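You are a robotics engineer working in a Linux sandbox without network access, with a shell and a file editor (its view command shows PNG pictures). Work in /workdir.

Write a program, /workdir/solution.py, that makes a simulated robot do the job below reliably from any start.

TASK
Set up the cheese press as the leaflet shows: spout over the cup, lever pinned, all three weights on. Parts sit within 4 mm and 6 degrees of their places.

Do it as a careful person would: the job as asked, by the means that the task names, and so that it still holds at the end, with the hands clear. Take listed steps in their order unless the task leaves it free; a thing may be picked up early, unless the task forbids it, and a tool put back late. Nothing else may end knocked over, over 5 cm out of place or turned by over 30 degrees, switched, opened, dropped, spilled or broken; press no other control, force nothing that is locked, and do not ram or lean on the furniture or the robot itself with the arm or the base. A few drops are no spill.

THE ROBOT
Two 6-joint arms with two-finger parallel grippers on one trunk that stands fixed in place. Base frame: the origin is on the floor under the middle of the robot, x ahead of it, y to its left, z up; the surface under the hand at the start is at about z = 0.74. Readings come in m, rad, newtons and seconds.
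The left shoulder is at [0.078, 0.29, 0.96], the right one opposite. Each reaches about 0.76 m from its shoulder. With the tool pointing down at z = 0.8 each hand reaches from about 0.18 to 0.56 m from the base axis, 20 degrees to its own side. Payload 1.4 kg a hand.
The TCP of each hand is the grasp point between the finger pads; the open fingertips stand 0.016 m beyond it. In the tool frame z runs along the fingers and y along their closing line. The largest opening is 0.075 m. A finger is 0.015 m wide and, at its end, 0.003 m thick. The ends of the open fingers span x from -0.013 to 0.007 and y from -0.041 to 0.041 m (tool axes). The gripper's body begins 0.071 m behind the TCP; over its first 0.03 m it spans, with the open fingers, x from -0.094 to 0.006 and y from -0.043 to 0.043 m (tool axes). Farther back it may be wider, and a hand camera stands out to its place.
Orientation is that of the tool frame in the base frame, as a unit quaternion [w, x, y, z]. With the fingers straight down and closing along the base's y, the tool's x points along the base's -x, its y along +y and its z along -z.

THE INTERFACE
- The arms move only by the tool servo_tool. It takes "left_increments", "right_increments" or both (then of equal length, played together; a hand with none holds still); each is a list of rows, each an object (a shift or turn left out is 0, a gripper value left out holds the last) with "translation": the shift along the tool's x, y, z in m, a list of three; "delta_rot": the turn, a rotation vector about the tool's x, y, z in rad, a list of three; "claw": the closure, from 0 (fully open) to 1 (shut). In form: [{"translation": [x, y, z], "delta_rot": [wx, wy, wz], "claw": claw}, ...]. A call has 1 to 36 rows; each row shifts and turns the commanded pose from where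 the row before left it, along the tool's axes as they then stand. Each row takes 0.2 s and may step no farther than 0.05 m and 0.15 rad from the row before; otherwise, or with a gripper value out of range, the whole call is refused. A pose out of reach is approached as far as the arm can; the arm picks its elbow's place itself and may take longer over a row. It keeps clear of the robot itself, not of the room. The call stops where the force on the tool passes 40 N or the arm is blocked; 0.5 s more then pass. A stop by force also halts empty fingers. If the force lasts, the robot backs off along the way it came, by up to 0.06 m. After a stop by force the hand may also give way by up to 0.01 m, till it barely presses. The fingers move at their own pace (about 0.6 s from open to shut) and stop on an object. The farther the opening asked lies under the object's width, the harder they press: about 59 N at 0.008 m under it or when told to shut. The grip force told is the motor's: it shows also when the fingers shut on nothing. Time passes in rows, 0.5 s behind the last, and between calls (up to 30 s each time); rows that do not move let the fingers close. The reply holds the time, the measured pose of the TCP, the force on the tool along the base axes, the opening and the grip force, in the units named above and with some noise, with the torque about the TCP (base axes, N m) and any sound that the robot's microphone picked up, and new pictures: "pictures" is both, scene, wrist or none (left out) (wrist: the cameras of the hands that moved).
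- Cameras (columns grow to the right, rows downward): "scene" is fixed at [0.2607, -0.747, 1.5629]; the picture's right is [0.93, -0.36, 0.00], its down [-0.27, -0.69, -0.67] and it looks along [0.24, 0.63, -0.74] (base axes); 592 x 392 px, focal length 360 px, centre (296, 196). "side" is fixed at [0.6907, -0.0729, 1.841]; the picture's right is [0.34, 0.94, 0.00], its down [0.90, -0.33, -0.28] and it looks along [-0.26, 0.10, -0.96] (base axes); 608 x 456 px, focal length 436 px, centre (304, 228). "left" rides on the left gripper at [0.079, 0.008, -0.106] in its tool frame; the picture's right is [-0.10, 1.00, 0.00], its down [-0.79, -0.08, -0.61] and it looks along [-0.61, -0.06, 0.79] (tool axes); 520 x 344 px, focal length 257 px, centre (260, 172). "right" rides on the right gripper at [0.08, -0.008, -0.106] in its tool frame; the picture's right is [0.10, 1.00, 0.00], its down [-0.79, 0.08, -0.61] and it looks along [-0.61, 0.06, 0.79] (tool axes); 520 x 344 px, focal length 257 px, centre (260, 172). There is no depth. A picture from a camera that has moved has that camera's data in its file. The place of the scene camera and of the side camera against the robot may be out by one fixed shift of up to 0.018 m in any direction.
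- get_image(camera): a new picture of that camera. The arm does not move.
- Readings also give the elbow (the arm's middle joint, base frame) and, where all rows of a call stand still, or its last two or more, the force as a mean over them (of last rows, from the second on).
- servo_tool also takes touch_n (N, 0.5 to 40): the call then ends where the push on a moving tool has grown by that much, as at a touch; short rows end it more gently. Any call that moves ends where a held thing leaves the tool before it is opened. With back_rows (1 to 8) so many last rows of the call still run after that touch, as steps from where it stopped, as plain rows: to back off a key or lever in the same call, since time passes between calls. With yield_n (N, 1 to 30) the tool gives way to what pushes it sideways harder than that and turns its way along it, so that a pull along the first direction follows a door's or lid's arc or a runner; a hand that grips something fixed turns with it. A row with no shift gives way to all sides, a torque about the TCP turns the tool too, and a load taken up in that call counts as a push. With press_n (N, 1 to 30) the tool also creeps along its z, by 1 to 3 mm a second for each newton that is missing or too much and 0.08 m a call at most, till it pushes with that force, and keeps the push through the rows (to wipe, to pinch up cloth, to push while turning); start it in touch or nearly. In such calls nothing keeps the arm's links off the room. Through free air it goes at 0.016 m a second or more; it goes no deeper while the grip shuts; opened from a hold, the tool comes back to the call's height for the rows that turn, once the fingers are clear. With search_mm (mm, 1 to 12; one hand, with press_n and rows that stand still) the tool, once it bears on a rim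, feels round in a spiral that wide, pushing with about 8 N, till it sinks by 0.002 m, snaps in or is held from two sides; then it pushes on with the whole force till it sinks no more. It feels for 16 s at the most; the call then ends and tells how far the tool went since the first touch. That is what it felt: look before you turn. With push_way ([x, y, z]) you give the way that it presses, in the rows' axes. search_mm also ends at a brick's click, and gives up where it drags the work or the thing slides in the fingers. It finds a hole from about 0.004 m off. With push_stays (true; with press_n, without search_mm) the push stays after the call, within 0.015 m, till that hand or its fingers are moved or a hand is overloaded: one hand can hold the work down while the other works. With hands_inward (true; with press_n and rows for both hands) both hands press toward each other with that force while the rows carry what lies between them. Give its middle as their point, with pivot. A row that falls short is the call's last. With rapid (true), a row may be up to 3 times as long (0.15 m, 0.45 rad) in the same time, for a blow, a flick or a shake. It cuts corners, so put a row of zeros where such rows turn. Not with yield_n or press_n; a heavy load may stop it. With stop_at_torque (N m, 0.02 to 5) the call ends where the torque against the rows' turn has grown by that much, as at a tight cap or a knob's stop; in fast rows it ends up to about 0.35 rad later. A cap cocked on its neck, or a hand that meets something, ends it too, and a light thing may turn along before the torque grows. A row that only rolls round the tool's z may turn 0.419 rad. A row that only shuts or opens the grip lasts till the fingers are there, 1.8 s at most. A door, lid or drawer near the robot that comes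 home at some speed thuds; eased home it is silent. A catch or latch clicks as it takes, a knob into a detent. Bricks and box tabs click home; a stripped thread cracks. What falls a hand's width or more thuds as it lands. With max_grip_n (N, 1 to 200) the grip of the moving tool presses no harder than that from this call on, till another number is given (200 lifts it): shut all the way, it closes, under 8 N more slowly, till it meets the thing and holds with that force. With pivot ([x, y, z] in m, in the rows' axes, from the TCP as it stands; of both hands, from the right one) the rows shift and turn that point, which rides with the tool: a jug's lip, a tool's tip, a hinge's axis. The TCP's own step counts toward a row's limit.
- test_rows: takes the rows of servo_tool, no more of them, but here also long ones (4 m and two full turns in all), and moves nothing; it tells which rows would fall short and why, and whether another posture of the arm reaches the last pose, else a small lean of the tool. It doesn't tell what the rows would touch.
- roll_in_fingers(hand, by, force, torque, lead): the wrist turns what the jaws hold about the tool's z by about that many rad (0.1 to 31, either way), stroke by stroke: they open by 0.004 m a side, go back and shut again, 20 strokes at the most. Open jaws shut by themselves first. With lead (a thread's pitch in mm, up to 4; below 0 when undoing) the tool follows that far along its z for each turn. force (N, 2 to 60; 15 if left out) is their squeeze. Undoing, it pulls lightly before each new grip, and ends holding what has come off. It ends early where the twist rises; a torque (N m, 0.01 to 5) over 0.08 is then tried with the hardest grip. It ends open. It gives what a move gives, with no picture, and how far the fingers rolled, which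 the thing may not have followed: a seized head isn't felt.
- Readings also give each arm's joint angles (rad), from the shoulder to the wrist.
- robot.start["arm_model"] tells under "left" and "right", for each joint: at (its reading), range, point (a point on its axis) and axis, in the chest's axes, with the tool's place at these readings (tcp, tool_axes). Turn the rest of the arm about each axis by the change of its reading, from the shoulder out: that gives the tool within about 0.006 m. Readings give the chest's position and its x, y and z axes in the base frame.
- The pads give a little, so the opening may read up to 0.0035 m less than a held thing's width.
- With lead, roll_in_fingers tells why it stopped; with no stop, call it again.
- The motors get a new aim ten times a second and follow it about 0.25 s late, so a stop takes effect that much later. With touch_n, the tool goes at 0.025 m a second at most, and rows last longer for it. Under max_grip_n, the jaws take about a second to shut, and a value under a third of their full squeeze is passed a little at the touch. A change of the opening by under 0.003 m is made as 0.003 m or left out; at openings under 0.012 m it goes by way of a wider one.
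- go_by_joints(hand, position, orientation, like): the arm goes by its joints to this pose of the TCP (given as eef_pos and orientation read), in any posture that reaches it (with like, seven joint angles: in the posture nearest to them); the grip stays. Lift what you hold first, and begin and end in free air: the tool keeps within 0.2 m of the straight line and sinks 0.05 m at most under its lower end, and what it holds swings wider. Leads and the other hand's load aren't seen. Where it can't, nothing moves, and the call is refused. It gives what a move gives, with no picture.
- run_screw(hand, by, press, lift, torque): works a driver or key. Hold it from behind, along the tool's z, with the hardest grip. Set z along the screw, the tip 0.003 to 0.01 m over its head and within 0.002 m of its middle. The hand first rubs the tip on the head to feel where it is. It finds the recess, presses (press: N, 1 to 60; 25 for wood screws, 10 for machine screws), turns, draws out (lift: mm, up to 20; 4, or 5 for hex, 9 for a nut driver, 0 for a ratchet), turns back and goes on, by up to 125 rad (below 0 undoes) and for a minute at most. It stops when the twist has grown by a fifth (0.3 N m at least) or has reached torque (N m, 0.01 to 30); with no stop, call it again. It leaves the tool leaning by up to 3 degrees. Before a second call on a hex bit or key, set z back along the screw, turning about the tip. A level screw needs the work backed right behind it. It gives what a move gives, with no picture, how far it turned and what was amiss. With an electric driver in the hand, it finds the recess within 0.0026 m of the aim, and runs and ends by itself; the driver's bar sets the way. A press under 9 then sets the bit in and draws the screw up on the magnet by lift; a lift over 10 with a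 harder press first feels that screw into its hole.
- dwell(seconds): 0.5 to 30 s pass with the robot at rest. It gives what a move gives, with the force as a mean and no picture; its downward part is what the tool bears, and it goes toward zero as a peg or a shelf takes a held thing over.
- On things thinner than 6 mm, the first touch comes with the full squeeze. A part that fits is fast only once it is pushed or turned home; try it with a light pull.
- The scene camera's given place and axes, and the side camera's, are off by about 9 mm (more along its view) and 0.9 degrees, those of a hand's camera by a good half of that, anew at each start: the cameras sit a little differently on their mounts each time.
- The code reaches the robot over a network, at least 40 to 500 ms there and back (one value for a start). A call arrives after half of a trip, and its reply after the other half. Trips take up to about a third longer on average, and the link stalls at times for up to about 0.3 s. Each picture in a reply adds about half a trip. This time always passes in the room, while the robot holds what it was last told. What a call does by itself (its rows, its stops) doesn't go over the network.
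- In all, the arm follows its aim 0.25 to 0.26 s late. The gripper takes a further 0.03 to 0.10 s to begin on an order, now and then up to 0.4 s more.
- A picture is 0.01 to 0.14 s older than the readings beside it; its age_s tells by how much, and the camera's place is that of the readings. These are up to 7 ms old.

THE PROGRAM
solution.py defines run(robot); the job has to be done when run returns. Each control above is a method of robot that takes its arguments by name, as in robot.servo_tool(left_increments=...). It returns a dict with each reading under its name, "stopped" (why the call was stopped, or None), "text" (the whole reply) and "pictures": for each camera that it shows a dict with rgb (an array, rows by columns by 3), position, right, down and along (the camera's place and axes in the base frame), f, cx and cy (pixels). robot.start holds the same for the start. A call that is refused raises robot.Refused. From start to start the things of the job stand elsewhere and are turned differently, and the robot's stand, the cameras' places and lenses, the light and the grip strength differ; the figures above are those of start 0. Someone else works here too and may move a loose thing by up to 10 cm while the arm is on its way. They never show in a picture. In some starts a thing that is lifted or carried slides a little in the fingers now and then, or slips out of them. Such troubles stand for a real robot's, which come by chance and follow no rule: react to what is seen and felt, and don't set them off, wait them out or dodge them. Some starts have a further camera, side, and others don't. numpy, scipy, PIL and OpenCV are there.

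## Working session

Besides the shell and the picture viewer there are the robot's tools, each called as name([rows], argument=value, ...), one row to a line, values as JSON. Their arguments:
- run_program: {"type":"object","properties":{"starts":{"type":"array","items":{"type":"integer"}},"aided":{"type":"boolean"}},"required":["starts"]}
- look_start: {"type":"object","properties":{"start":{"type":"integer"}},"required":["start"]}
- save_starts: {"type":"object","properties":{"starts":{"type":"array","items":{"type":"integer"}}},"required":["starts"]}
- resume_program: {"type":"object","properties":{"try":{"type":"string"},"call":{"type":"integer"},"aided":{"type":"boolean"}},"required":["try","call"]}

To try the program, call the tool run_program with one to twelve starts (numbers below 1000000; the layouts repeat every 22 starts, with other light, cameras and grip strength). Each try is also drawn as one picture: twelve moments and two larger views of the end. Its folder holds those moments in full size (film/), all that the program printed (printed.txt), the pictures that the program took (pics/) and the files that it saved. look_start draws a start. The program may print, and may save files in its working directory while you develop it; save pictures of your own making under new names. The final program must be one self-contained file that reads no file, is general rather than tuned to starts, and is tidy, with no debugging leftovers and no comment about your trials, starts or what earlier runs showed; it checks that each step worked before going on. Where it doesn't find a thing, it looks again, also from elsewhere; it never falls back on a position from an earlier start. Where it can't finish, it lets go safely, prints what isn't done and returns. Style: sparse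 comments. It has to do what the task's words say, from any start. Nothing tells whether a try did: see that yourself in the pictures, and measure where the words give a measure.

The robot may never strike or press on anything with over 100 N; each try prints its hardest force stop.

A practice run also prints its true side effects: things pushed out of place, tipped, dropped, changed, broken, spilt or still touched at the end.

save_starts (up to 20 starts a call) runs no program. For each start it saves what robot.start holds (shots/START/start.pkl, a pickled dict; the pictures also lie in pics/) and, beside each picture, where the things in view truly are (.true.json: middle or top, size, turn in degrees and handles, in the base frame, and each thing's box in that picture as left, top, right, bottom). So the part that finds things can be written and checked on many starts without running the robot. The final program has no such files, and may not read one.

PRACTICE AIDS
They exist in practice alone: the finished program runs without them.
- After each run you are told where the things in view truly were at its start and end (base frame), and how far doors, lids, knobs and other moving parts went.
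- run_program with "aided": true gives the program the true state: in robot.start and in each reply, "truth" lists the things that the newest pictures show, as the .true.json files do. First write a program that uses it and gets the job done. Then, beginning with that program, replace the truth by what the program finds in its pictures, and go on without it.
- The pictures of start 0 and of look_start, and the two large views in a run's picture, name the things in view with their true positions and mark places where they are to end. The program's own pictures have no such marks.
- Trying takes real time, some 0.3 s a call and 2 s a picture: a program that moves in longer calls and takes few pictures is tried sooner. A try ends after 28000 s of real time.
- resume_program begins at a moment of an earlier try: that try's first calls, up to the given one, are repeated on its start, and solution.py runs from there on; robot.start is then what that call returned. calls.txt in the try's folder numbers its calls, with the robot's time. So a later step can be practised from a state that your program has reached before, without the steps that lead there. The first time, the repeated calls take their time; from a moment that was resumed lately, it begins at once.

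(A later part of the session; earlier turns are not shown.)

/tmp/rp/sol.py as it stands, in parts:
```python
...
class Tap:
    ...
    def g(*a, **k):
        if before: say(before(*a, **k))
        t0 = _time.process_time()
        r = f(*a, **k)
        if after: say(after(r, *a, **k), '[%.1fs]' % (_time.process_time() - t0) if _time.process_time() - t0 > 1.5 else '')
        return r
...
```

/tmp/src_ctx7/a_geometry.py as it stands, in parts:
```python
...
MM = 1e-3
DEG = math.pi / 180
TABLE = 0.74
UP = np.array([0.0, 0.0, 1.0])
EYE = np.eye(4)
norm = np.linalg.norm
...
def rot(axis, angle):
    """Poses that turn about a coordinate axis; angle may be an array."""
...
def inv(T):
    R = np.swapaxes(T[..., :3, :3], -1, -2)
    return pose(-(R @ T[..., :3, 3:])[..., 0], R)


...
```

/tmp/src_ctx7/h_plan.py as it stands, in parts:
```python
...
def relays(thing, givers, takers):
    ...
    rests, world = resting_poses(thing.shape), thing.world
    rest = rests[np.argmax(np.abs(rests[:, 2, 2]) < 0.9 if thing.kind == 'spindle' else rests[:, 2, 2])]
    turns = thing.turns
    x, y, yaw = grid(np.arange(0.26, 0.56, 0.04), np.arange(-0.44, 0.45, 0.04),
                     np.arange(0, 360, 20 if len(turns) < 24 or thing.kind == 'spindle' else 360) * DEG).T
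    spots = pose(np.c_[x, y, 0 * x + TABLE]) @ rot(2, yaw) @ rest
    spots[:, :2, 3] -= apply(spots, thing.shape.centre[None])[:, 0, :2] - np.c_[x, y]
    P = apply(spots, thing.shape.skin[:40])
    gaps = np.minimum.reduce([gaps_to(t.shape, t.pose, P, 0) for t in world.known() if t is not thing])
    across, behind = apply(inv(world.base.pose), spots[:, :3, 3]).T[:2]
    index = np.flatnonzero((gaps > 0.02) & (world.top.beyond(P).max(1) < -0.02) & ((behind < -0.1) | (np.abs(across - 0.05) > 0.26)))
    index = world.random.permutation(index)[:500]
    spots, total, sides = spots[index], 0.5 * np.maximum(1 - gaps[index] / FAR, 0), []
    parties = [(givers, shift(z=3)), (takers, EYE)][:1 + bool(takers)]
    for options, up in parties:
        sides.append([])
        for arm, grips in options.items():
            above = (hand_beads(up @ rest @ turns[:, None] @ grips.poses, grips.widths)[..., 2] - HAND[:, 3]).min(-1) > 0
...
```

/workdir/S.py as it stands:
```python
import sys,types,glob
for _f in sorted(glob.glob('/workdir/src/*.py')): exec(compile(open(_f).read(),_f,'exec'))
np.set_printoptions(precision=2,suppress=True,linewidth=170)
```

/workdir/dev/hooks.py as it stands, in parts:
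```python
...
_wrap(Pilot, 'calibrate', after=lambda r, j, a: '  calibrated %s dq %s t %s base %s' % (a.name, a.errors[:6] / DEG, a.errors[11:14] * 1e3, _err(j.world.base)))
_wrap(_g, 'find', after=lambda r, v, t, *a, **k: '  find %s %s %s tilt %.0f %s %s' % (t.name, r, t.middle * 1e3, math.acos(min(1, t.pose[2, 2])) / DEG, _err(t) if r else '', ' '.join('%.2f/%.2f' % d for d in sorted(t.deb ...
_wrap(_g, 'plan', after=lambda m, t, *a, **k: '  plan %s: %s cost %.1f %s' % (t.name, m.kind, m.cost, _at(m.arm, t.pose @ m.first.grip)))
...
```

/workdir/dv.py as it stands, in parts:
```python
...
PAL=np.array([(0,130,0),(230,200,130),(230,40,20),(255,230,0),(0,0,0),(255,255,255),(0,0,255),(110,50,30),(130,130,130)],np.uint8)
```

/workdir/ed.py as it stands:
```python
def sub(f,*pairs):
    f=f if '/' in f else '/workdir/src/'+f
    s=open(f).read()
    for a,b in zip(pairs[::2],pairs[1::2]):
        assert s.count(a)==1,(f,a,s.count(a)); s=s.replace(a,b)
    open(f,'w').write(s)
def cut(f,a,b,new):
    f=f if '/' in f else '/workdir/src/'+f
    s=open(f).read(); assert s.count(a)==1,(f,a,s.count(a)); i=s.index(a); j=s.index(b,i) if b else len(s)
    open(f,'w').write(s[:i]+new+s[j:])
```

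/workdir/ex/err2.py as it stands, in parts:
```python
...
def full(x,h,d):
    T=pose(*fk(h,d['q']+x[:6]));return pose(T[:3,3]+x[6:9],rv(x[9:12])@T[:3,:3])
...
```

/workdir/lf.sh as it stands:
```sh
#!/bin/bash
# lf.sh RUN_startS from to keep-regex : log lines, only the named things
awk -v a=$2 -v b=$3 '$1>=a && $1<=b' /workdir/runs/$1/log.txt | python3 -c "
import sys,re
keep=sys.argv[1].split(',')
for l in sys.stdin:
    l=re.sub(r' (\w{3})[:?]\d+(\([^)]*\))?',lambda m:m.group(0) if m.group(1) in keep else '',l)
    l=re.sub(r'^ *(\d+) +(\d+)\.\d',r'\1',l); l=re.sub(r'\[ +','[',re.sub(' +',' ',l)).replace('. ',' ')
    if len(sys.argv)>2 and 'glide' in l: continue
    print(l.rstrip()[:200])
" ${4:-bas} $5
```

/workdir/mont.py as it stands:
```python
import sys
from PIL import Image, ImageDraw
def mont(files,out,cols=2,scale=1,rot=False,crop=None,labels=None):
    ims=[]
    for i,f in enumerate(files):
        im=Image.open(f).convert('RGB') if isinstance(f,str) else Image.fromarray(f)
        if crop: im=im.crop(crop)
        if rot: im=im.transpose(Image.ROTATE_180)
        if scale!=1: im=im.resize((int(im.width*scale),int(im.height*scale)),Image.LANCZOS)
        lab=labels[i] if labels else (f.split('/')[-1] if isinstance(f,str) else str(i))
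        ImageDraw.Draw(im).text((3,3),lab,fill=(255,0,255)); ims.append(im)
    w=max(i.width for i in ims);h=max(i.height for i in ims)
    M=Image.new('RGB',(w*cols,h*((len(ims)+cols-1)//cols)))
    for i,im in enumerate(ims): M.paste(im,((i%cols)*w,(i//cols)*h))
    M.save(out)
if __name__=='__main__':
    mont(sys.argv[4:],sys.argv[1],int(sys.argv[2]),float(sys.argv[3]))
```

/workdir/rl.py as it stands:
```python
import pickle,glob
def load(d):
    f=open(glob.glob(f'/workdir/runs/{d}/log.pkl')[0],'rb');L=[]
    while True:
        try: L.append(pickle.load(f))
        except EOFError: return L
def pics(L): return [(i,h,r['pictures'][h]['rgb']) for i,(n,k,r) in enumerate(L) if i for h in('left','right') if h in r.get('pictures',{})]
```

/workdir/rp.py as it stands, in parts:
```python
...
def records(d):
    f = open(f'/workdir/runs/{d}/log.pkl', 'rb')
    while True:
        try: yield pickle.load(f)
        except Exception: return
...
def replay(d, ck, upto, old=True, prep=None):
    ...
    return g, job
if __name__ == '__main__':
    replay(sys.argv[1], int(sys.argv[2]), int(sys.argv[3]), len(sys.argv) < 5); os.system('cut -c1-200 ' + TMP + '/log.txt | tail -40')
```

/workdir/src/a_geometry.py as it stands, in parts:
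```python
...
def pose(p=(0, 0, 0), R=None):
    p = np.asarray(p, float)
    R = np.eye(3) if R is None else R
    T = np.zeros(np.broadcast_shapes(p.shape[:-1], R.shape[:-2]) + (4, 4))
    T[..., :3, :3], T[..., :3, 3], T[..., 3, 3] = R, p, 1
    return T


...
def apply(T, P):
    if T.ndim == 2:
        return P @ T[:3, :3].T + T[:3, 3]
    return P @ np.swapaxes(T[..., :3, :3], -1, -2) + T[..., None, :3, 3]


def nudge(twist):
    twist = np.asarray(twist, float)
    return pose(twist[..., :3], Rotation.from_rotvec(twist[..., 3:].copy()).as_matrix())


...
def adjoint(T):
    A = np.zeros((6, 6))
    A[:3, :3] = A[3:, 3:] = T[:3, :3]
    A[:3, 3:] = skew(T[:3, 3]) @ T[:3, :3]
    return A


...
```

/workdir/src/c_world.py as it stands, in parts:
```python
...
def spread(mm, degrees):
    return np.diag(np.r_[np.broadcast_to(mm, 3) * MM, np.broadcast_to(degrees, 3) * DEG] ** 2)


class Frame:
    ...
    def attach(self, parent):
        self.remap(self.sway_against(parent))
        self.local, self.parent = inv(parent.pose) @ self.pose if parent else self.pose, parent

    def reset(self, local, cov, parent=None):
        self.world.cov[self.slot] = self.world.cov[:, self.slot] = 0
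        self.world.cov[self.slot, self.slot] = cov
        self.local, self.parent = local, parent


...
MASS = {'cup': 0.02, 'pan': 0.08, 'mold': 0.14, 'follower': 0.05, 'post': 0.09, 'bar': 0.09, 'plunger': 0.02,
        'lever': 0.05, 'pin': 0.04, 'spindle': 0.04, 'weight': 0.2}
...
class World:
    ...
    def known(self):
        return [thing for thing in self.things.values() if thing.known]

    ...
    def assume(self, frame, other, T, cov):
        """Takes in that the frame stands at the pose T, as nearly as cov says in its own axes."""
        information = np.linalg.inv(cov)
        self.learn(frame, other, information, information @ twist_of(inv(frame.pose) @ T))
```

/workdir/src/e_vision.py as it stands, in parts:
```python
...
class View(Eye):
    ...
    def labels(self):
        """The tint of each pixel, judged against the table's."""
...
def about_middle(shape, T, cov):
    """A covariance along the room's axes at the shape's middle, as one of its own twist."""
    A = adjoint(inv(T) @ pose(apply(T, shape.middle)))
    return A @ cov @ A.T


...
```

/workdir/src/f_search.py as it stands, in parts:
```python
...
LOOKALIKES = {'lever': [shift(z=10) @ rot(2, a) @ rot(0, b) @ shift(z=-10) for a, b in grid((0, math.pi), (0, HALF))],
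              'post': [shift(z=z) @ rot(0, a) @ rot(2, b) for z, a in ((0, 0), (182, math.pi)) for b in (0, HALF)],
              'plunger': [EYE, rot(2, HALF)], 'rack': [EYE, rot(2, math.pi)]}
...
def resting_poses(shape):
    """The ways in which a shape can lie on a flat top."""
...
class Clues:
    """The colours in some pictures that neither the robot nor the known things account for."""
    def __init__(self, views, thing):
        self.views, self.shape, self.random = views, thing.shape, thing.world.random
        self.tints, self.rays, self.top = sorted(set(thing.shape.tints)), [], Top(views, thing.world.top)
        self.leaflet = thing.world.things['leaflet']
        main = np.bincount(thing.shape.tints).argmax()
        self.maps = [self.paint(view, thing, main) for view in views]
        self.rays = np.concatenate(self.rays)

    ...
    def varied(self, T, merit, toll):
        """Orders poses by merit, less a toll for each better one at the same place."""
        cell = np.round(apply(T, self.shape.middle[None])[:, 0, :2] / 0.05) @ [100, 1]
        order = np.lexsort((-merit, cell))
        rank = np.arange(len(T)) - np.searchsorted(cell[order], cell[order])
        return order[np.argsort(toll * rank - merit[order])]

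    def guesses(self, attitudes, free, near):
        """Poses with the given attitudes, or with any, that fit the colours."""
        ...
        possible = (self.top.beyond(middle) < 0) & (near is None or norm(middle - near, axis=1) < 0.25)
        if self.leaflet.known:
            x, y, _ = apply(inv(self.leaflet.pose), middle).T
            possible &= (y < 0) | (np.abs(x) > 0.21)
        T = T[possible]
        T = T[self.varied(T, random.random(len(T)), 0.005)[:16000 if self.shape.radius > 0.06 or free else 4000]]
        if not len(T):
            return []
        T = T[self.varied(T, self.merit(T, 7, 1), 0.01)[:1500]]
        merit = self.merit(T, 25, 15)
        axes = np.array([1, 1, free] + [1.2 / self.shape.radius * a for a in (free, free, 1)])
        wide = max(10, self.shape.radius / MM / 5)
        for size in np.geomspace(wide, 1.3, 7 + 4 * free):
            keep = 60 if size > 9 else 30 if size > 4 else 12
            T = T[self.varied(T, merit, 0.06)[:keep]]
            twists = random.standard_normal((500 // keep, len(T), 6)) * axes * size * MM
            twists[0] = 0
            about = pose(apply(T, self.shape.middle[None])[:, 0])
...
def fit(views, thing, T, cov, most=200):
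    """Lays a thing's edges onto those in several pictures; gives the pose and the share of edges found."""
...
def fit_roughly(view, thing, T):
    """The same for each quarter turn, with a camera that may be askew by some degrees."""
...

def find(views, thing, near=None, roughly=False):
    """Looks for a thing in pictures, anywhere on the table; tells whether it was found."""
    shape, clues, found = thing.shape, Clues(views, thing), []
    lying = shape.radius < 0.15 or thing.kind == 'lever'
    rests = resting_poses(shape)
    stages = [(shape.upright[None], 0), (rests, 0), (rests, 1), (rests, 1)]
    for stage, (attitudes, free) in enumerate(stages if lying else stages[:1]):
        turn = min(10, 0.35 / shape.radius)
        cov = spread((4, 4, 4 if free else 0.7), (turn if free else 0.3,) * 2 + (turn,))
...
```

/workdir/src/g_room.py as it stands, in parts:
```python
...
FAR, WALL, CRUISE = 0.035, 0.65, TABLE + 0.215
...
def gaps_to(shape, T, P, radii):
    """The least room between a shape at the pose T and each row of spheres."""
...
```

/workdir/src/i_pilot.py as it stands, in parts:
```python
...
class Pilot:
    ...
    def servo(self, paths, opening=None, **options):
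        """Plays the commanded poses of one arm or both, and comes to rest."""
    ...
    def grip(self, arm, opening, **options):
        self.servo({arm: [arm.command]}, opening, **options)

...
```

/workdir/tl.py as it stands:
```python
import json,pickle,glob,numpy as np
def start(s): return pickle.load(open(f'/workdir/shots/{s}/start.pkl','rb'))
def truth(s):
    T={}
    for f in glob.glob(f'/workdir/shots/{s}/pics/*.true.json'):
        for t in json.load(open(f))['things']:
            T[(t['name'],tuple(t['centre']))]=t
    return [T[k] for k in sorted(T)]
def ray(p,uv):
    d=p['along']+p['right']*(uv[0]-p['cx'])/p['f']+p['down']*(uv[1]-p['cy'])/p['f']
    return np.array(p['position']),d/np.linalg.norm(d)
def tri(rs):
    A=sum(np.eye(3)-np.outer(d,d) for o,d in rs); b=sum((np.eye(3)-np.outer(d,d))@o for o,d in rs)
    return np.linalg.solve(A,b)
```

View /workdir/v/lv.png

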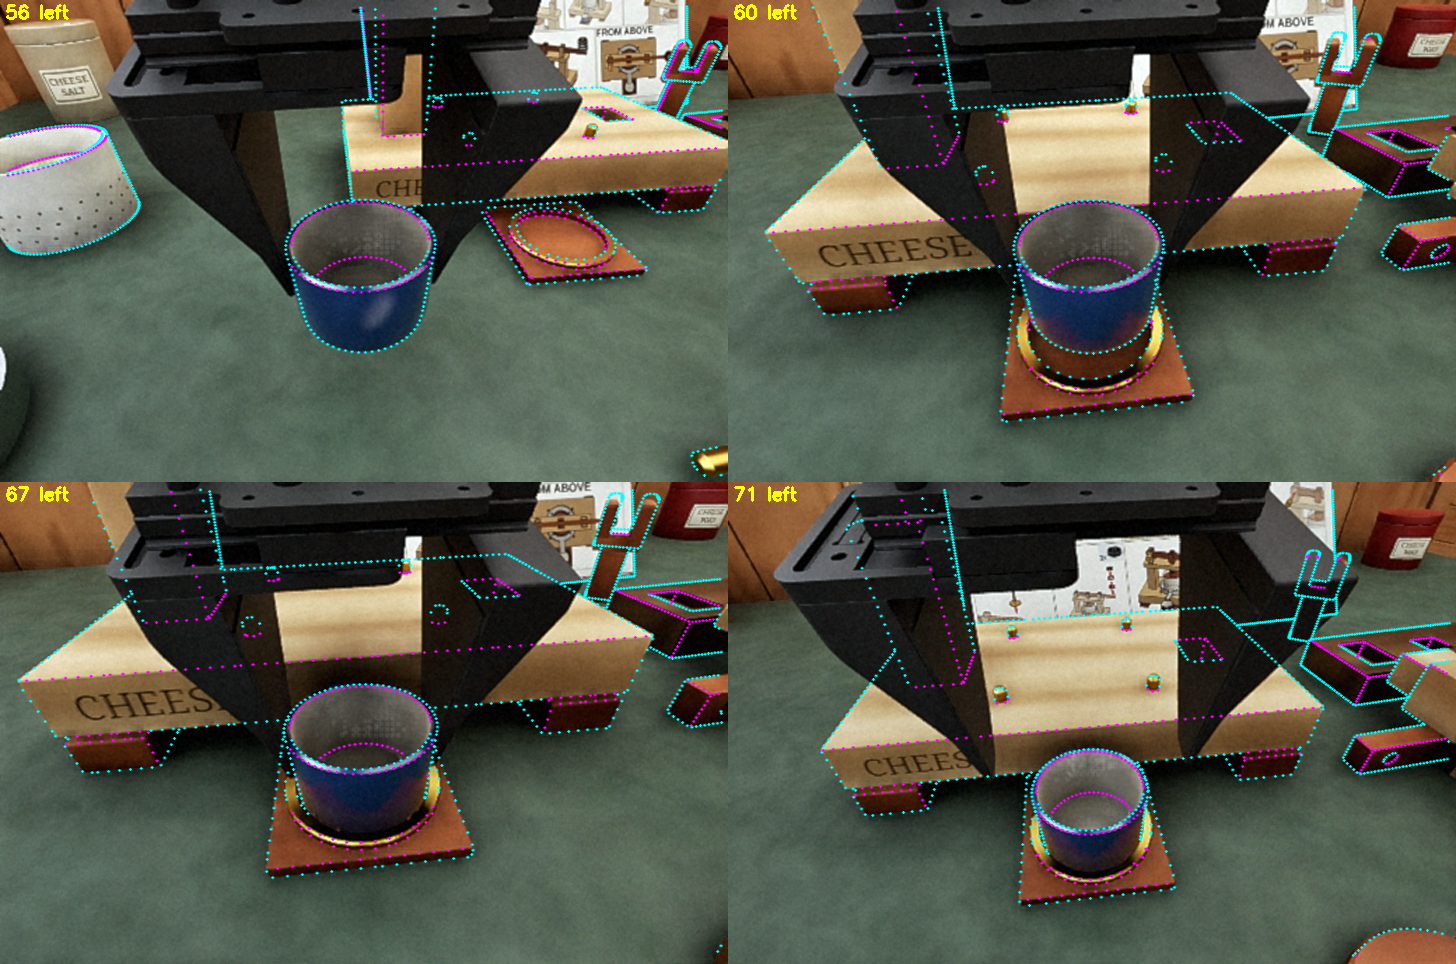

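```bash
cd /workdir && export OMP_NUM_THREADS=1 OPENBLAS_NUM_THREADS=1 && ./lf.sh 016_start126 43 43 pos | grep find; ls shots/16 shots/16/pics; python - <<'E'
from lv import *
import tl
for L in (16,18):
    for t in tl.truth(L):
        if any(k in t['name'] for k in ('post','spindle','rack','lever','bar','plunger')): print(L,{k:v for k,v in t.items() if k in('name','centre','size','yaw','tilt')})
ims=[]
for L in (16,18):
    im=cv2.imread(glob.glob(f'shots/{L}/pics/*scene.png')[0]); ims.append(cv2.resize(im[130:330,250:530],None,fx=3,fy=3,interpolation=cv2.INTER_CUBIC))
cv2.imwrite('v/lv.png',np.hstack(ims))
E
```

```text
43 find leaflet True [885.8 -5.3 873.5] tilt 1 1.49/0.82 1.48/0.82 1.27/0.62
43 find bar True [532.9 -420 749 ] tilt 0 1.13/0.72 1.13/0.70 0.70/0.34
43 find mold True [699 280.1 769.4] tilt 0 (1.0 1.1 -0.6) 1.29/0.71 0.67/0.22 0.65/0.23
43 find pan True [477.4 267 749.5] tilt 0 1.23/0.58
43 find follower True [408 -58.1 756.6] tilt 0 1.18/0.71 0.73/0.34 0.68/0.32
43 find lever False [0 0 10.] tilt 0 0.70/0.53 0.57/0.44 0.54/0.28 [2.9s]
43 find rack True [681.6 -372 752.5] tilt 180 1.02/0.71 1.01/0.71 0.91/0.56 [1.6s]
43 find post True [681.5 -376.8 755.1] tilt 94 (139.5 57.2 -20.9) 0.95/0.62 0.90/0.65 0.84/0.47 [3.7s]
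43 find cup True [406.6 108.1 756.8] tilt 0 1.13/0.57
43 find weight 1 True [408 -284.3 747.5] tilt 0 1.25/0.88 1.25/0.86 1.24/0.85
43 find weight 2 True [427.2 -377.7 747.5] tilt 0 (0.2 -1.7 -0.5) 1.26/0.85 1.24/0.86 0.28/0.00
43 find weight 3 True [450.8 -201.9 747.5] tilt 0 1.24/0.86 0.29/0.00 0.29/0.00
43 find plunger True [636.7 -225.7 780 ] tilt 0 (-3.3 -1.7 0.0) 1.12/0.70 0.77/0.41 0.72/0.38
43 find pin True [555.7 146 749 ] tilt 0 (1.7 0.0 -0.0) 1.42/0.68 1.00/0.46 0.94/0.36
43 find spindle True [453.7 -451.9 768.8] tilt 50 (0.7 -2.9 -1.2) 0.93/0.48 0.87/0.47 0.84/0.44 [3.4s]
43 find lever True [583.1 -390.1 750 ] tilt 0 0.96/0.71 0.95/0.70 0.95/0.70 [3.4s]
shots/16:
pics
start.pkl

shots/16/pics:
000_left.json
000_left.png
000_left.true.json
000_right.json
000_right.png
000_right.true.json
000_scene.json
000_scene.png
000_scene.true.json
000_side.json
000_side.png
000_side.true.json
16 {'name': 'cross bar', 'centre': [0.532, -0.42, 0.749], 'size': [0.236, 0.052, 0.018], 'yaw': -89.0, 'tilt': 0}
16 {'name': 'guide post', 'centre': [0.542, -0.434, 0.776], 'size': [0.034, 0.046, 0.182], 'yaw': -180.0, 'tilt': 92}
16 {'name': 'plunger', 'centre': [0.64, -0.224, 0.78], 'size': [0.022, 0.034, 0.08], 'yaw': -138.0, 'tilt': 0}
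16 {'name': 'press lever', 'centre': [0.583, -0.391, 0.75], 'size': [0.326, 0.014, 0.02], 'yaw': -90.0, 'tilt': 0}
16 {'name': 'weight spindle', 'centre': [0.453, -0.449, 0.77], 'size': [0.04, 0.039, 0.08], 'yaw': -54.0, 'tilt': 46}
18 {'name': 'cross bar', 'centre': [0.438, -0.188, 0.749], 'size': [0.236, 0.052, 0.018], 'yaw': -93.0, 'tilt': 0}
18 {'name': 'guide post', 'centre': [0.445, -0.092, 0.776], 'size': [0.034, 0.046, 0.182], 'yaw': 0.0, 'tilt': 92}
18 {'name': 'plunger', 'centre': [0.664, -0.106, 0.78], 'size': [0.022, 0.034, 0.08], 'yaw': 143.0, 'tilt': 0}
18 {'name': 'press lever', 'centre': [0.49, -0.182, 0.75], 'size': [0.326, 0.014, 0.02], 'yaw': -90.0, 'tilt': 0}
18 {'name': 'weight spindle', 'centre': [0.443, -0.367, 0.78], 'size': [0.04, 0.039, 0.08], 'yaw': -104.0, 'tilt': 0}
```

View /workdir/v/lv.png

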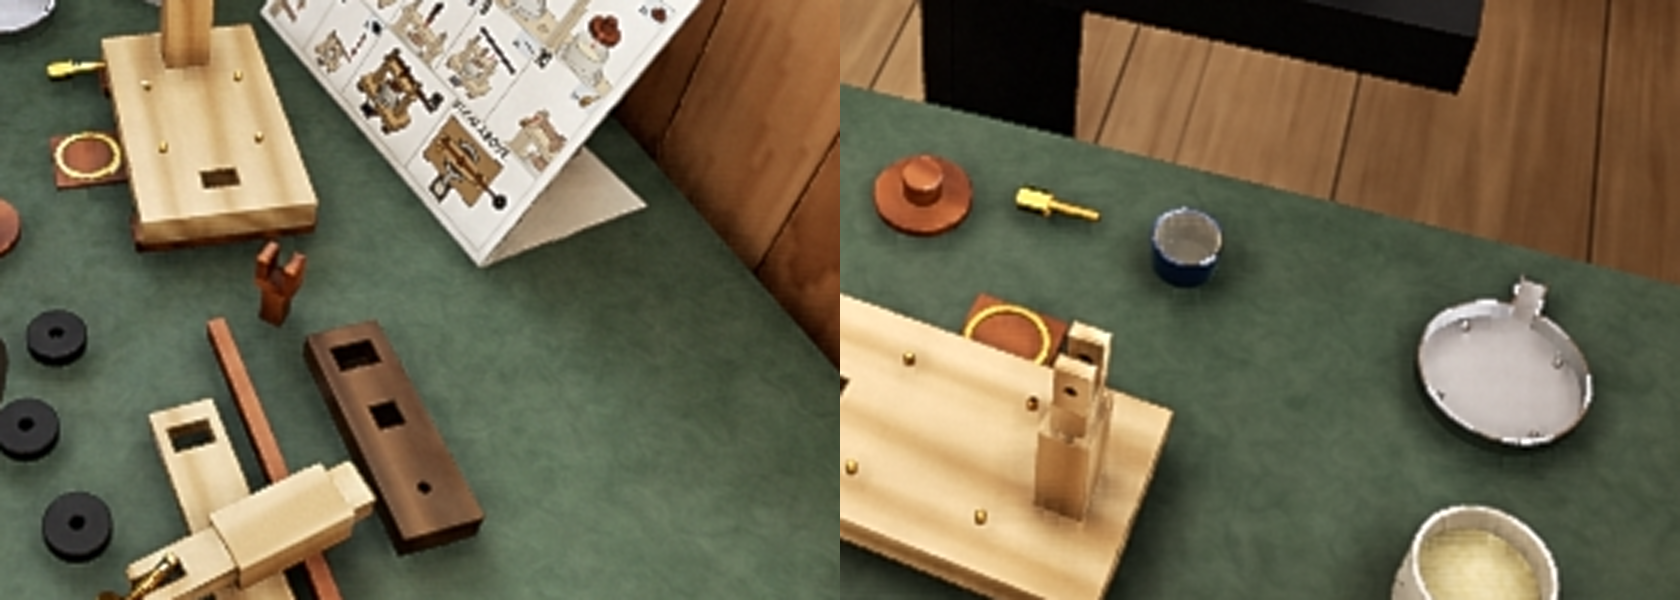

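```bash
cd /workdir && cat t_find.py | head -50; cat dv.py | head -60
```

```text
from t_track import *
def perr(t,T):
    P=apply(t.pose,t.shape.edges[:,0]);return np.abs(t.shape.distance(apply(inv(T),P))).max()*1e3
for s in map(int,sys.argv[1:]):
    w,V=go(f'006_start{s}');tp=true_poses(load(f'006_start{s}')[-1][2]['truth']);n=len(V)-15
    V=V[n-9:n]+V[-9:]
    V=[V[i] for i in (0,1,2,4,6,8,9,10,11,13,15,17)]
    for t in w.things.values(): t.known=False
    for k in ['base','leaflet','bar','mold','pan','post','follower','lever','rack','cup','weight 1','weight 2','weight 3','plunger','pin','spindle']:
        t=w.things[k];t0=time.time();ok=find(V,t)
        e=min([perr(t,T) for kk,(T,tl) in tp.items() if kk.split()[0]==t.kind],default=-1)
        if not ok or e>2.2 or max(t.debug)[0]<1.1 or len(t.debug)>3: print(f'{k:9}',ok,'%.1fs'%(time.time()-t0),'err %.1f'%e,'tilt %.0f'%(np.arccos(t.pose[2,2])/DEG),' '.join('%.2f/%.2f'%d for d in t.debug))
    mont([overlay(V[i],w.known()) for i in (2,5,8,11)],f'v/f{s}.png',2,.75)
from S import *
from rl import *
from mont import mont
import time
NAME={'cheese press base':'base','guide post':'post','cross bar':'bar','plunger':'plunger','press lever':'lever','pivot pin':'pin','weight spindle':'spindle','iron weight':'weight','follower':'follower','whey cup':'cup','curd mold':'mold','drip pan':'pan'}
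def true_poses(things):
    out={};n=0
    for t in sorted(things,key=lambda t:t['centre'][1]):
        k=NAME.get(t['name'])
        if not k: continue
        R=rot(2,t['yaw']*DEG)@rot(1,t['tilt']*DEG);sh=SHAPES[k]
        T=pose(t['centre'])@R@pose(-sh.middle)
        if not t['tilt'] and k!='pin' and abs(T[2,3]-0.74)<0.0016: T[2,3]=0.74
        if k=='weight': n+=1;k+=f' {n}'
        out[k]=T,t['tilt']
    return out
def overlay(view,things,scale=2,beads=False,dots=True):
    im=cv2.resize(view.rgb,None,fx=scale,fy=scale,interpolation=cv2.INTER_CUBIC)
    for t in things:
        s=view.sight(t.shape,t.pose,view.screens(t),most=500)
        if len(s.rows):
            for (u,v),r in zip((s.project(np.zeros(6))[0]+.5)*scale-.5,s.rim): cv2.circle(im,(int(u*16),int(v*16)),15,(0,255,255) if r else (255,0,255),-1,cv2.LINE_AA,4)
    if beads:
        for T in view.fingers:
            for so in FINGER.solids:
                for u,v in view.pixels(apply(inv(view.pose)@T,so.rows[:,0]))*scale: cv2.circle(im,(int(u),int(v)),1,(0,255,0),-1)
    return np.ascontiguousarray(im[::-1,::-1])

PAL=np.array([(0,130,0),(230,200,130),(230,40,20),(255,230,0),(0,0,0),(255,255,255),(0,0,255),(110,50,30),(130,130,130)],np.uint8)
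```

```bash
cd /workdir && export OMP_NUM_THREADS=1 OPENBLAS_NUM_THREADS=1 && python - <<'E'
from ed import *
cut('f_search.py','def find(views',None,'''def clearances(thing, P):
    """The room between each row of points and the other known things."""
    return np.minimum.reduce([gaps_to(t.shape, t.pose, P, 0) for t in thing.world.known() if t is not thing] + [np.full(P.shape[:-2], FAR)])


def settled(shape, T):
    """The nearest pose in which a shape rests on the table, how far it sinks to get there and how far it tips."""
    rests = resting_poses(shape)
    rest, at = rests[np.argmax(rests[:, 2, :3] @ T[2, :3])], apply(T, shape.centre)
    sink, lean = at[2] - TABLE - apply(rest, shape.centre)[2], np.cross(T[:3, :3] @ rest[2, :3], UP)
    return pose(at - sink * UP) @ nudge(np.r_[0, 0, 0, lean]) @ pose(-at) @ T, abs(sink), norm(lean)


def find(views, thing, near=None, roughly=False):
    """Looks for a thing in pictures, anywhere on the table; tells whether it was found."""
    shape, clues, found = thing.shape, Clues(views, thing), []
    rests, turn = resting_poses(shape), min(10, 0.35 / shape.radius)
    stages = [(shape.upright[None], 0)] + [(rests, 0), (rests, 1), (rests, 1)] * (thing.kind in MASS)
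    for stage, (attitudes, free) in enumerate(stages):
        for T in clues.guesses(attitudes, free, near):
            cov = spread(4, turn) if free else spread((4, 4, 0.7), (0.3, 0.3, turn))
            T, share = fit_roughly(views[0], thing, T) if roughly else fit(views, thing, T, cov)
            if free and clearances(thing, apply(T, shape.probes)) > 6 * MM:
                T, share = fit(views, thing, settled(shape, T)[0], spread((6, 6, 0.7), (0.3, 0.3, turn)))
            toppled = T[2, 2] < 0.5 and thing.kind in ('cup', 'pan', 'mold', 'follower')
            overlap = (clearances(thing, apply(T, shape.skin[:, None])) < -2 * MM).mean()
            toll = 0.04 * min(stage, 2) + 0.1 * toppled + 1.5 * overlap
            found.append((share + 0.5 * clues.merit(T[None], 150, 150)[0] - toll, share, T, cov))
        if found and max(f[0] for f in found) > 1.0:
            break
    merit, share, T, cov = max(found, key=lambda f: f[0], default=(0, 0, EYE, 0))
    thing.debug = [(round(float(f[0]), 2), round(float(f[1]), 2)) for f in found]
    if merit < 0.88 or share < (0.7 if roughly else 0.4):
        return False
    if thing.kind in LOOKALIKES:
        T = max((fit(views, thing, T @ S, cov / 9, 900) for S in LOOKALIKES[thing.kind]), key=lambda f: f[1])[0]
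    if thing.kind in ('bar', 'lever', 'weight') and T[2, 2] < -0.2:
        T = T @ pose(shape.middle) @ rot(0, math.pi) @ pose(-shape.middle)
    if roughly:
        camera = views[0].arm.camera
        thing.reset(inv(camera.pose) @ T, about_middle(shape, T, spread(3, 0.7)), camera)
        thing.attach(None)
    else:
        thing.reset(T, about_middle(shape, T, spread(2, min(3, 0.12 / shape.radius))))
    thing.known, thing.fitted, thing.share = True, False, share
    lay_down(thing, 12 if roughly else 1)
    return True


def lay_down(thing, leeway=1):
    """Takes in that a thing rests on the table, where it nearly seems to."""
    T, sink, lean = settled(thing.shape, thing.pose)
    if sink < 3 * MM * leeway and lean < min(0.06, 3 * MM / thing.shape.radius) * leeway:
        A = adjoint(inv(thing.pose) @ pose(apply(thing.pose, thing.shape.centre)))
        thing.world.assume(thing, None, T, A @ spread((500, 500, 0.3), (0.1, 0.1, 90)) @ A.T)
''')
sub('f_search.py','''        self.views, self.shape, self.random = views, thing.shape, thing.world.random
''','''        self.views, self.thing, self.shape, self.random = views, thing, thing.shape, thing.world.random
''','''        T = T[self.varied(T, self.merit(T, 7, 1), 0.01)[:1500]]
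''','''        buried = clearances(self.thing, apply(T, self.shape.skin[:5])) < -3 * MM
        T = T[self.varied(T, self.merit(T, 7, 1) - buried, 0.01)[:1500]]
''')
sub('h_plan.py','''    gaps = np.minimum.reduce([gaps_to(t.shape, t.pose, P, 0) for t in world.known() if t is not thing])
''','''    gaps = clearances(thing, P)
''')
E
cat > t_survey.py <<'E'
"""t_survey.py RUN_startS..: replays the survey of a dev run with the present source; doubtful finds against the truth"""
import rp, sys, io, os, numpy as np, time
def go(d):
    truth = {}
    for r in rp.records(d):
        if r[0] > 43: break
        if r[1] != 'look':
            for t in r[3].get('truth') or []: truth[t['name'], round(t['centre'][0], 2), round(t['centre'][1], 2)] = t
    def prep(g):
        exec(os.environ.get('PATCH', ''), g)
        def stop(*a, **k): raise rp.End
        g['Pilot'].seek = g['Job'].assemble = stop
        g['Pilot'].view_from = lambda j, arm, *a, **k: j.grip(arm, .075) or True
        g['Pilot'].travel = lambda j, arm, *a, **k: j.servo({arm: [arm.command]})
    t0 = time.process_time(); g, job = rp.replay(d, 0, 43, False, prep); w = job.world; out = []
    base = next(np.array(t['centre']) for t in truth.values() if 'base' in t['name'])
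    for t in w.things.values():
        c = [x for x in truth.values() if g['_NAME'].get(x['name']) == t.kind]
        if not t.known: out.append('%s NOT FOUND %s' % (t.name, sorted(t.debug)[::-1][:2])); continue
        tilt = np.degrees(np.arccos(min(1, t.pose[2, 2])))
        if not c: out += ['%s tilt %.0f' % (t.name, tilt)] * (tilt > 3); continue
        x = min(c, key=lambda x: np.linalg.norm(t.middle - x['centre'])); e = np.linalg.norm(t.middle - x['centre']) * 1e3
        if e > 6 or abs(tilt - x['tilt']) > 3 and t.kind != 'pin' or max(t.debug)[0] < 1: out.append('%s err %.0f tilt %.0f/%d %s' % (t.name, e, tilt, x['tilt'], max(t.debug)))
    print(d, '%.0fs' % (time.process_time() - t0), ' | '.join(out), flush=True)
    return g, job
if __name__ == '__main__':
    for d in sys.argv[1:]: go(d)
E
(RP=/tmp/rp1 python t_survey.py 016_start{111,114,116,118,119} > /tmp/o1 2>&1 &  RP=/tmp/rp2 python t_survey.py 016_start{125,126,128,130} > /tmp/o2 2>&1; wait); cat /tmp/o1 /tmp/o2
```

```text
Traceback (most recent call last):
  File "/workdir/t_survey.py", line 27, in <module>
    for d in sys.argv[1:]: go(d)
                           ~~^^^
  File "/workdir/t_survey.py", line 21, in go
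    if not c: out += ['%s tilt %.0f' % (t.name, tilt)] * (tilt > 3); continue
                     ~~~~~~~~~~~~~~~~~~~~~~~~~~~~~~~~~~^~~~~~~~~~~~
TypeError: can't multiply sequence by non-int of type 'numpy.bool'
Traceback (most recent call last):
  File "/workdir/t_survey.py", line 27, in <module>
    for d in sys.argv[1:]: go(d)
                           ~~^^^
  File "/workdir/t_survey.py", line 21, in go
    if not c: out += ['%s tilt %.0f' % (t.name, tilt)] * (tilt > 3); continue
                     ~~~~~~~~~~~~~~~~~~~~~~~~~~~~~~~~~~^~~~~~~~~~~~
TypeError: can't multiply sequence by non-int of type 'numpy.bool'
```

```bash
cd /workdir && export OMP_NUM_THREADS=1 OPENBLAS_NUM_THREADS=1 && sed -i 's/\* (tilt > 3)/* bool(tilt > 3)/' t_survey.py && (RP=/tmp/rp1 python t_survey.py 016_start{111,114,116,118,119} > /tmp/o1 2>&1 &  RP=/tmp/rp2 python t_survey.py 016_start{125,126,128,130} > /tmp/o2 2>&1; wait); cat /tmp/o1 /tmp/o2
```

```text
016_start111 18s cup err 6 tilt 0/0 (1.23, 0.67) | bar err 7 tilt 0/0 (1.44, 0.86) | plunger err 7 tilt 0/0 (1.29, 0.83) | lever err 7 tilt 0/0 (1.38, 0.96) | spindle err 7 tilt 0/0 (1.47, 0.85) | weight 1 err 7 tilt 0/0 (1.38, 0.94) | weight 2 err 7 tilt 0/0 (1.34, 0.89) | weight 3 err 7 tilt 0/0 (1.24, 0.92)
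016_start114 20s pin err 7 tilt 0/0 (1.21, 0.56) | spindle err 7 tilt 106/105 (1.25, 0.7)
016_start116 26s post NOT FOUND [(0.75, 0.53), (0.59, 0.33)] | plunger err 5 tilt 0/0 (0.95, 0.62) | spindle err 6 tilt 0/0 (1.38, 0.84)
016_start118 17s plunger err 7 tilt 0/0 (1.17, 0.67) | spindle err 6 tilt 0/0 (1.39, 0.74) | weight 1 err 6 tilt 0/0 (1.37, 0.95)
016_start119 17s cup err 9 tilt 0/0 (1.31, 0.65) | follower err 10 tilt 0/0 (1.31, 0.74) | bar err 10 tilt 0/0 (1.28, 0.7) | plunger err 9 tilt 0/0 (1.21, 0.69) | lever err 9 tilt 0/0 (1.46, 0.93) | weight 1 err 11 tilt 0/0 (1.27, 0.93) | weight 2 err 9 tilt 0/0 (1.22, 0.76) | weight 3 err 10 tilt 0/0 (1.01, 0.62)
016_start125 22s cup err 7 tilt 0/0 (1.21, 0.61) | pan err 7 tilt 0/0 (1.28, 0.67) | post err 8 tilt 0/0 (1.32, 0.8) | plunger err 6 tilt 0/0 (0.97, 0.68) | pin err 6 tilt 0/0 (1.39, 0.7) | spindle err 7 tilt 0/0 (1.2, 0.63)
016_start126 30s post NOT FOUND [(0.56, 0.29), (0.53, 0.26)] | lever err 1 tilt 0/0 (0.99, 0.74) | spindle err 3 tilt 50/46 (0.96, 0.51)
016_start128 25s bar err 6 tilt 0/0 (1.13, 0.62) | plunger err 7 tilt 0/0 (0.91, 0.48) | lever err 7 tilt 0/0 (1.13, 0.72) | spindle err 6 tilt 0/0 (1.49, 0.82) | weight 3 err 3 tilt 0/0 (0.92, 0.71)
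016_start130 18s follower err 6 tilt 0/0 (1.38, 0.77) | bar err 7 tilt 0/0 (1.38, 0.8) | spindle err 7 tilt 0/0 (1.44, 0.87) | weight 2 err 6 tilt 0/0 (1.16, 0.75) | weight 3 err 9 tilt 0/0 (1.12, 0.9)
```

```bash
cd /workdir && export OMP_NUM_THREADS=1 OPENBLAS_NUM_THREADS=1 && python - <<'E'
from ed import *
sub('/workdir/t_survey.py',"e = np.linalg.norm(t.middle - x['centre']) * 1e3","e = np.linalg.norm(t.middle - x['centre'] - w.base.middle + base) * 1e3")
E
python lv.py 016_start126 13,15,17,19,21 s=1 raw c=3; cp v/lv.png v/a.png; python lv.py 016_start116 13,15,17,19,21,34,36,38,40 s=1 raw c=3; python -c "
import cv2,numpy as np
cv2.imwrite('v/lv.png',np.vstack([cv2.imread('v/a.png'),cv2.imread('v/lv.png')[:688]]))"
```

```text
(no output)
```

View /workdir/v/lv.png

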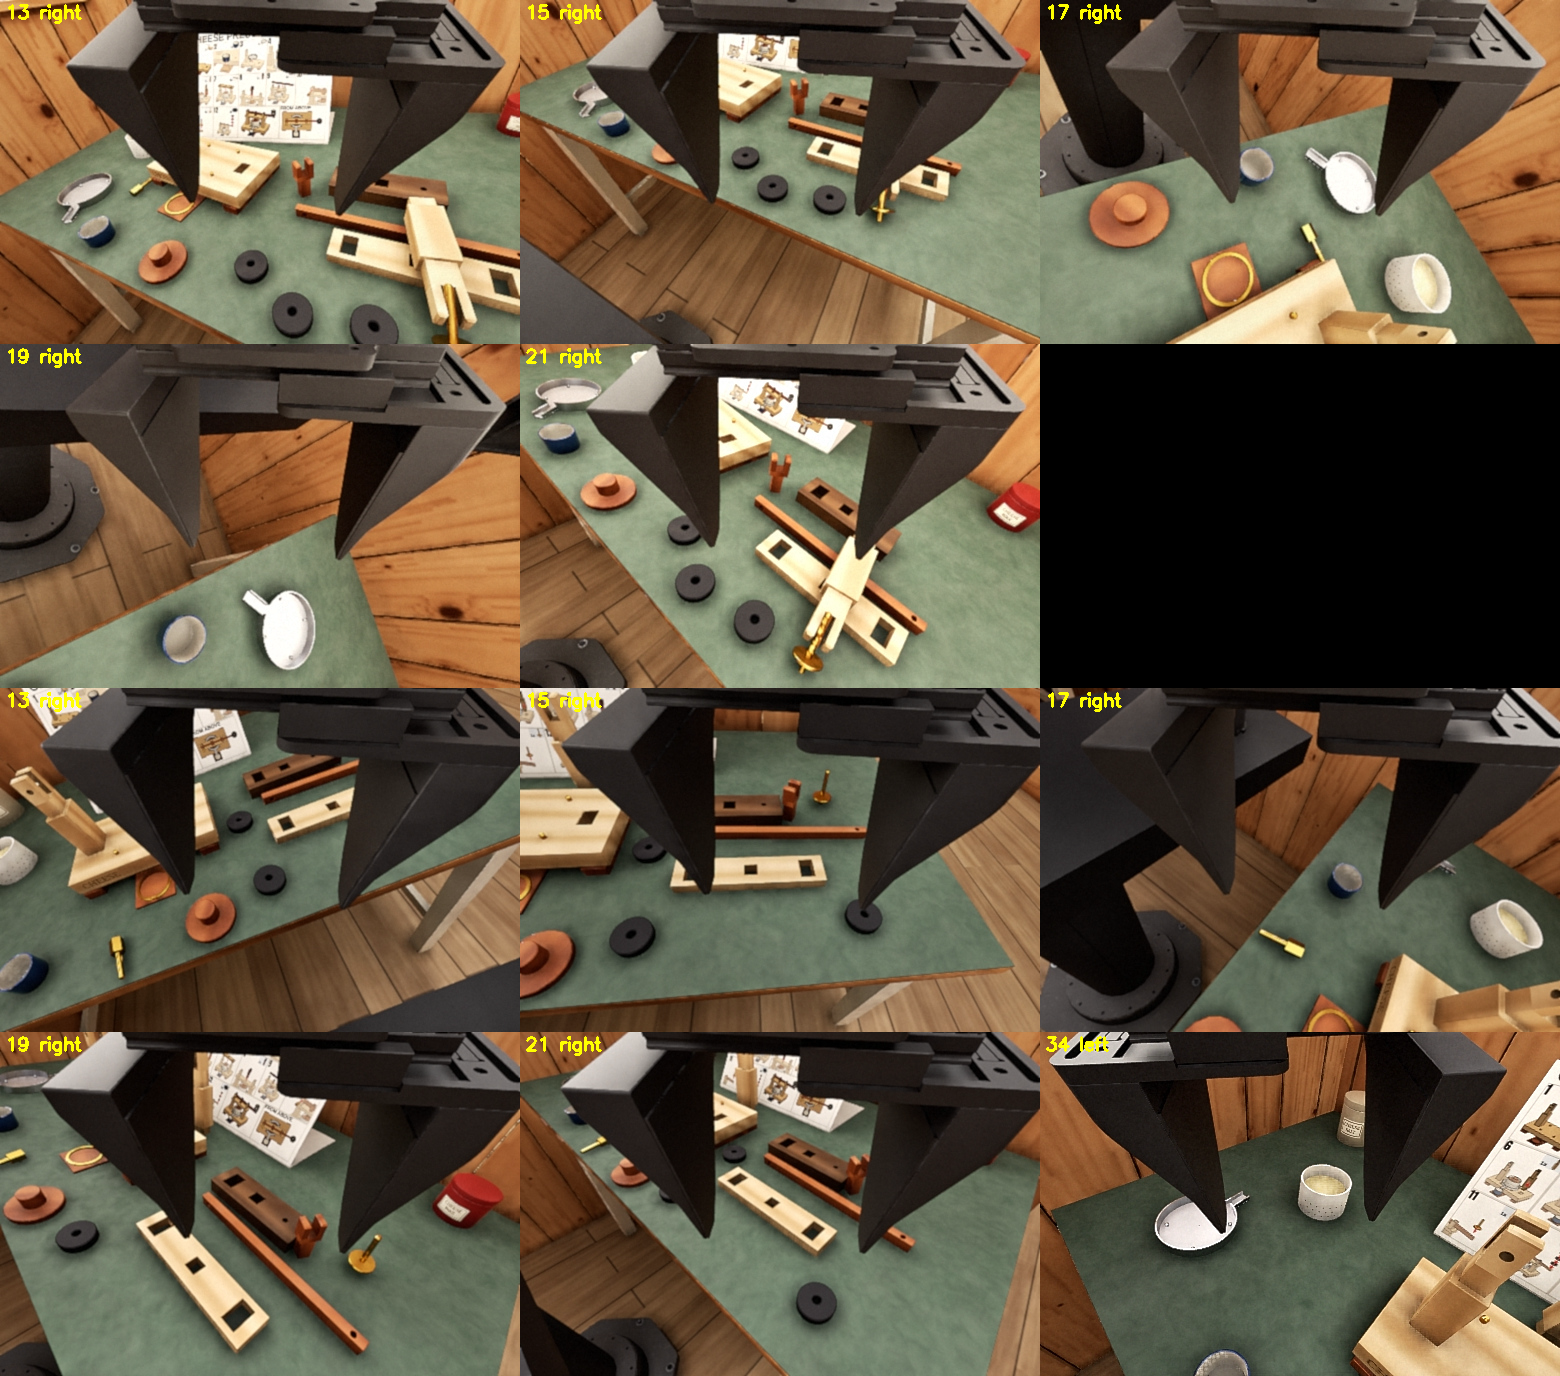

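```bash
cd /workdir && export OMP_NUM_THREADS=1 OPENBLAS_NUM_THREADS=1 && cat > t_x.py <<'E'
import t_survey, cv2, numpy as np
from dv import PAL
g,job=t_survey.go('016_start126'); globals().update({k:v for k,v in g.items() if not k.startswith('__')})
w=job.world; t=w.things['post']; V=job.views
print([v.arm.name for v in V])
V=[v for v in V]
c=Clues(V,t); T=pose((0.542,-0.434,0.776))@rot(2,math.pi)@rot(1,92*DEG)@pose(-t.shape.middle)
print(c.merit(T[None],150,150))
T2,s=fit(V,t,T,spread(4,3)); print(s,c.merit(T2[None],150,150),apply(T2,t.shape.middle))
ims=[]
for v in V[:2]:
    ims.append(np.vstack([v.rgb[::-1,::-1],PAL[v.labels()][::-1,::-1]]))
cv2.imwrite('/workdir/v/lv.png',np.hstack(ims)[...,::-1])
for k in range(3):
  for T in c.guesses(resting_poses(t.shape),1,None): print(apply(T,t.shape.middle).round(3),T[2,2].round(2),c.merit(T[None],150,150))
E
python t_x.py
```

```text
016_start126 29s post NOT FOUND [(0.56, 0.29), (0.53, 0.26)] | lever err 2 tilt 0/0 (0.99, 0.74) | spindle err 2 tilt 50/46 (0.96, 0.51)
['right', 'right', 'left', 'left', 'left', 'left', 'left', 'left', 'left', 'left', 'left', 'left']
[0.4]
0.688841992952541 [0.6] [ 0.5 -0.4  0.8]
[ 0.6 -0.4  0.8] 0.45 [0.8]
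[0.9 0.4 0.8] -0.43 [0.8]
[0.9 0.4 0.8] 0.47 [0.8]
[ 0.7 -0.4  0.8] -0.05 [0.9]
[ 0.7 -0.4  0.8] -0.01 [0.9]
[ 0.6 -0.3  0.8] -0.38 [0.8]
[ 0.7 -0.4  0.8] 0.09 [0.9]
[ 0.7 -0.4  0.8] 0.01 [0.9]
[ 0.6 -0.4  0.8] 0.35 [0.8]
```

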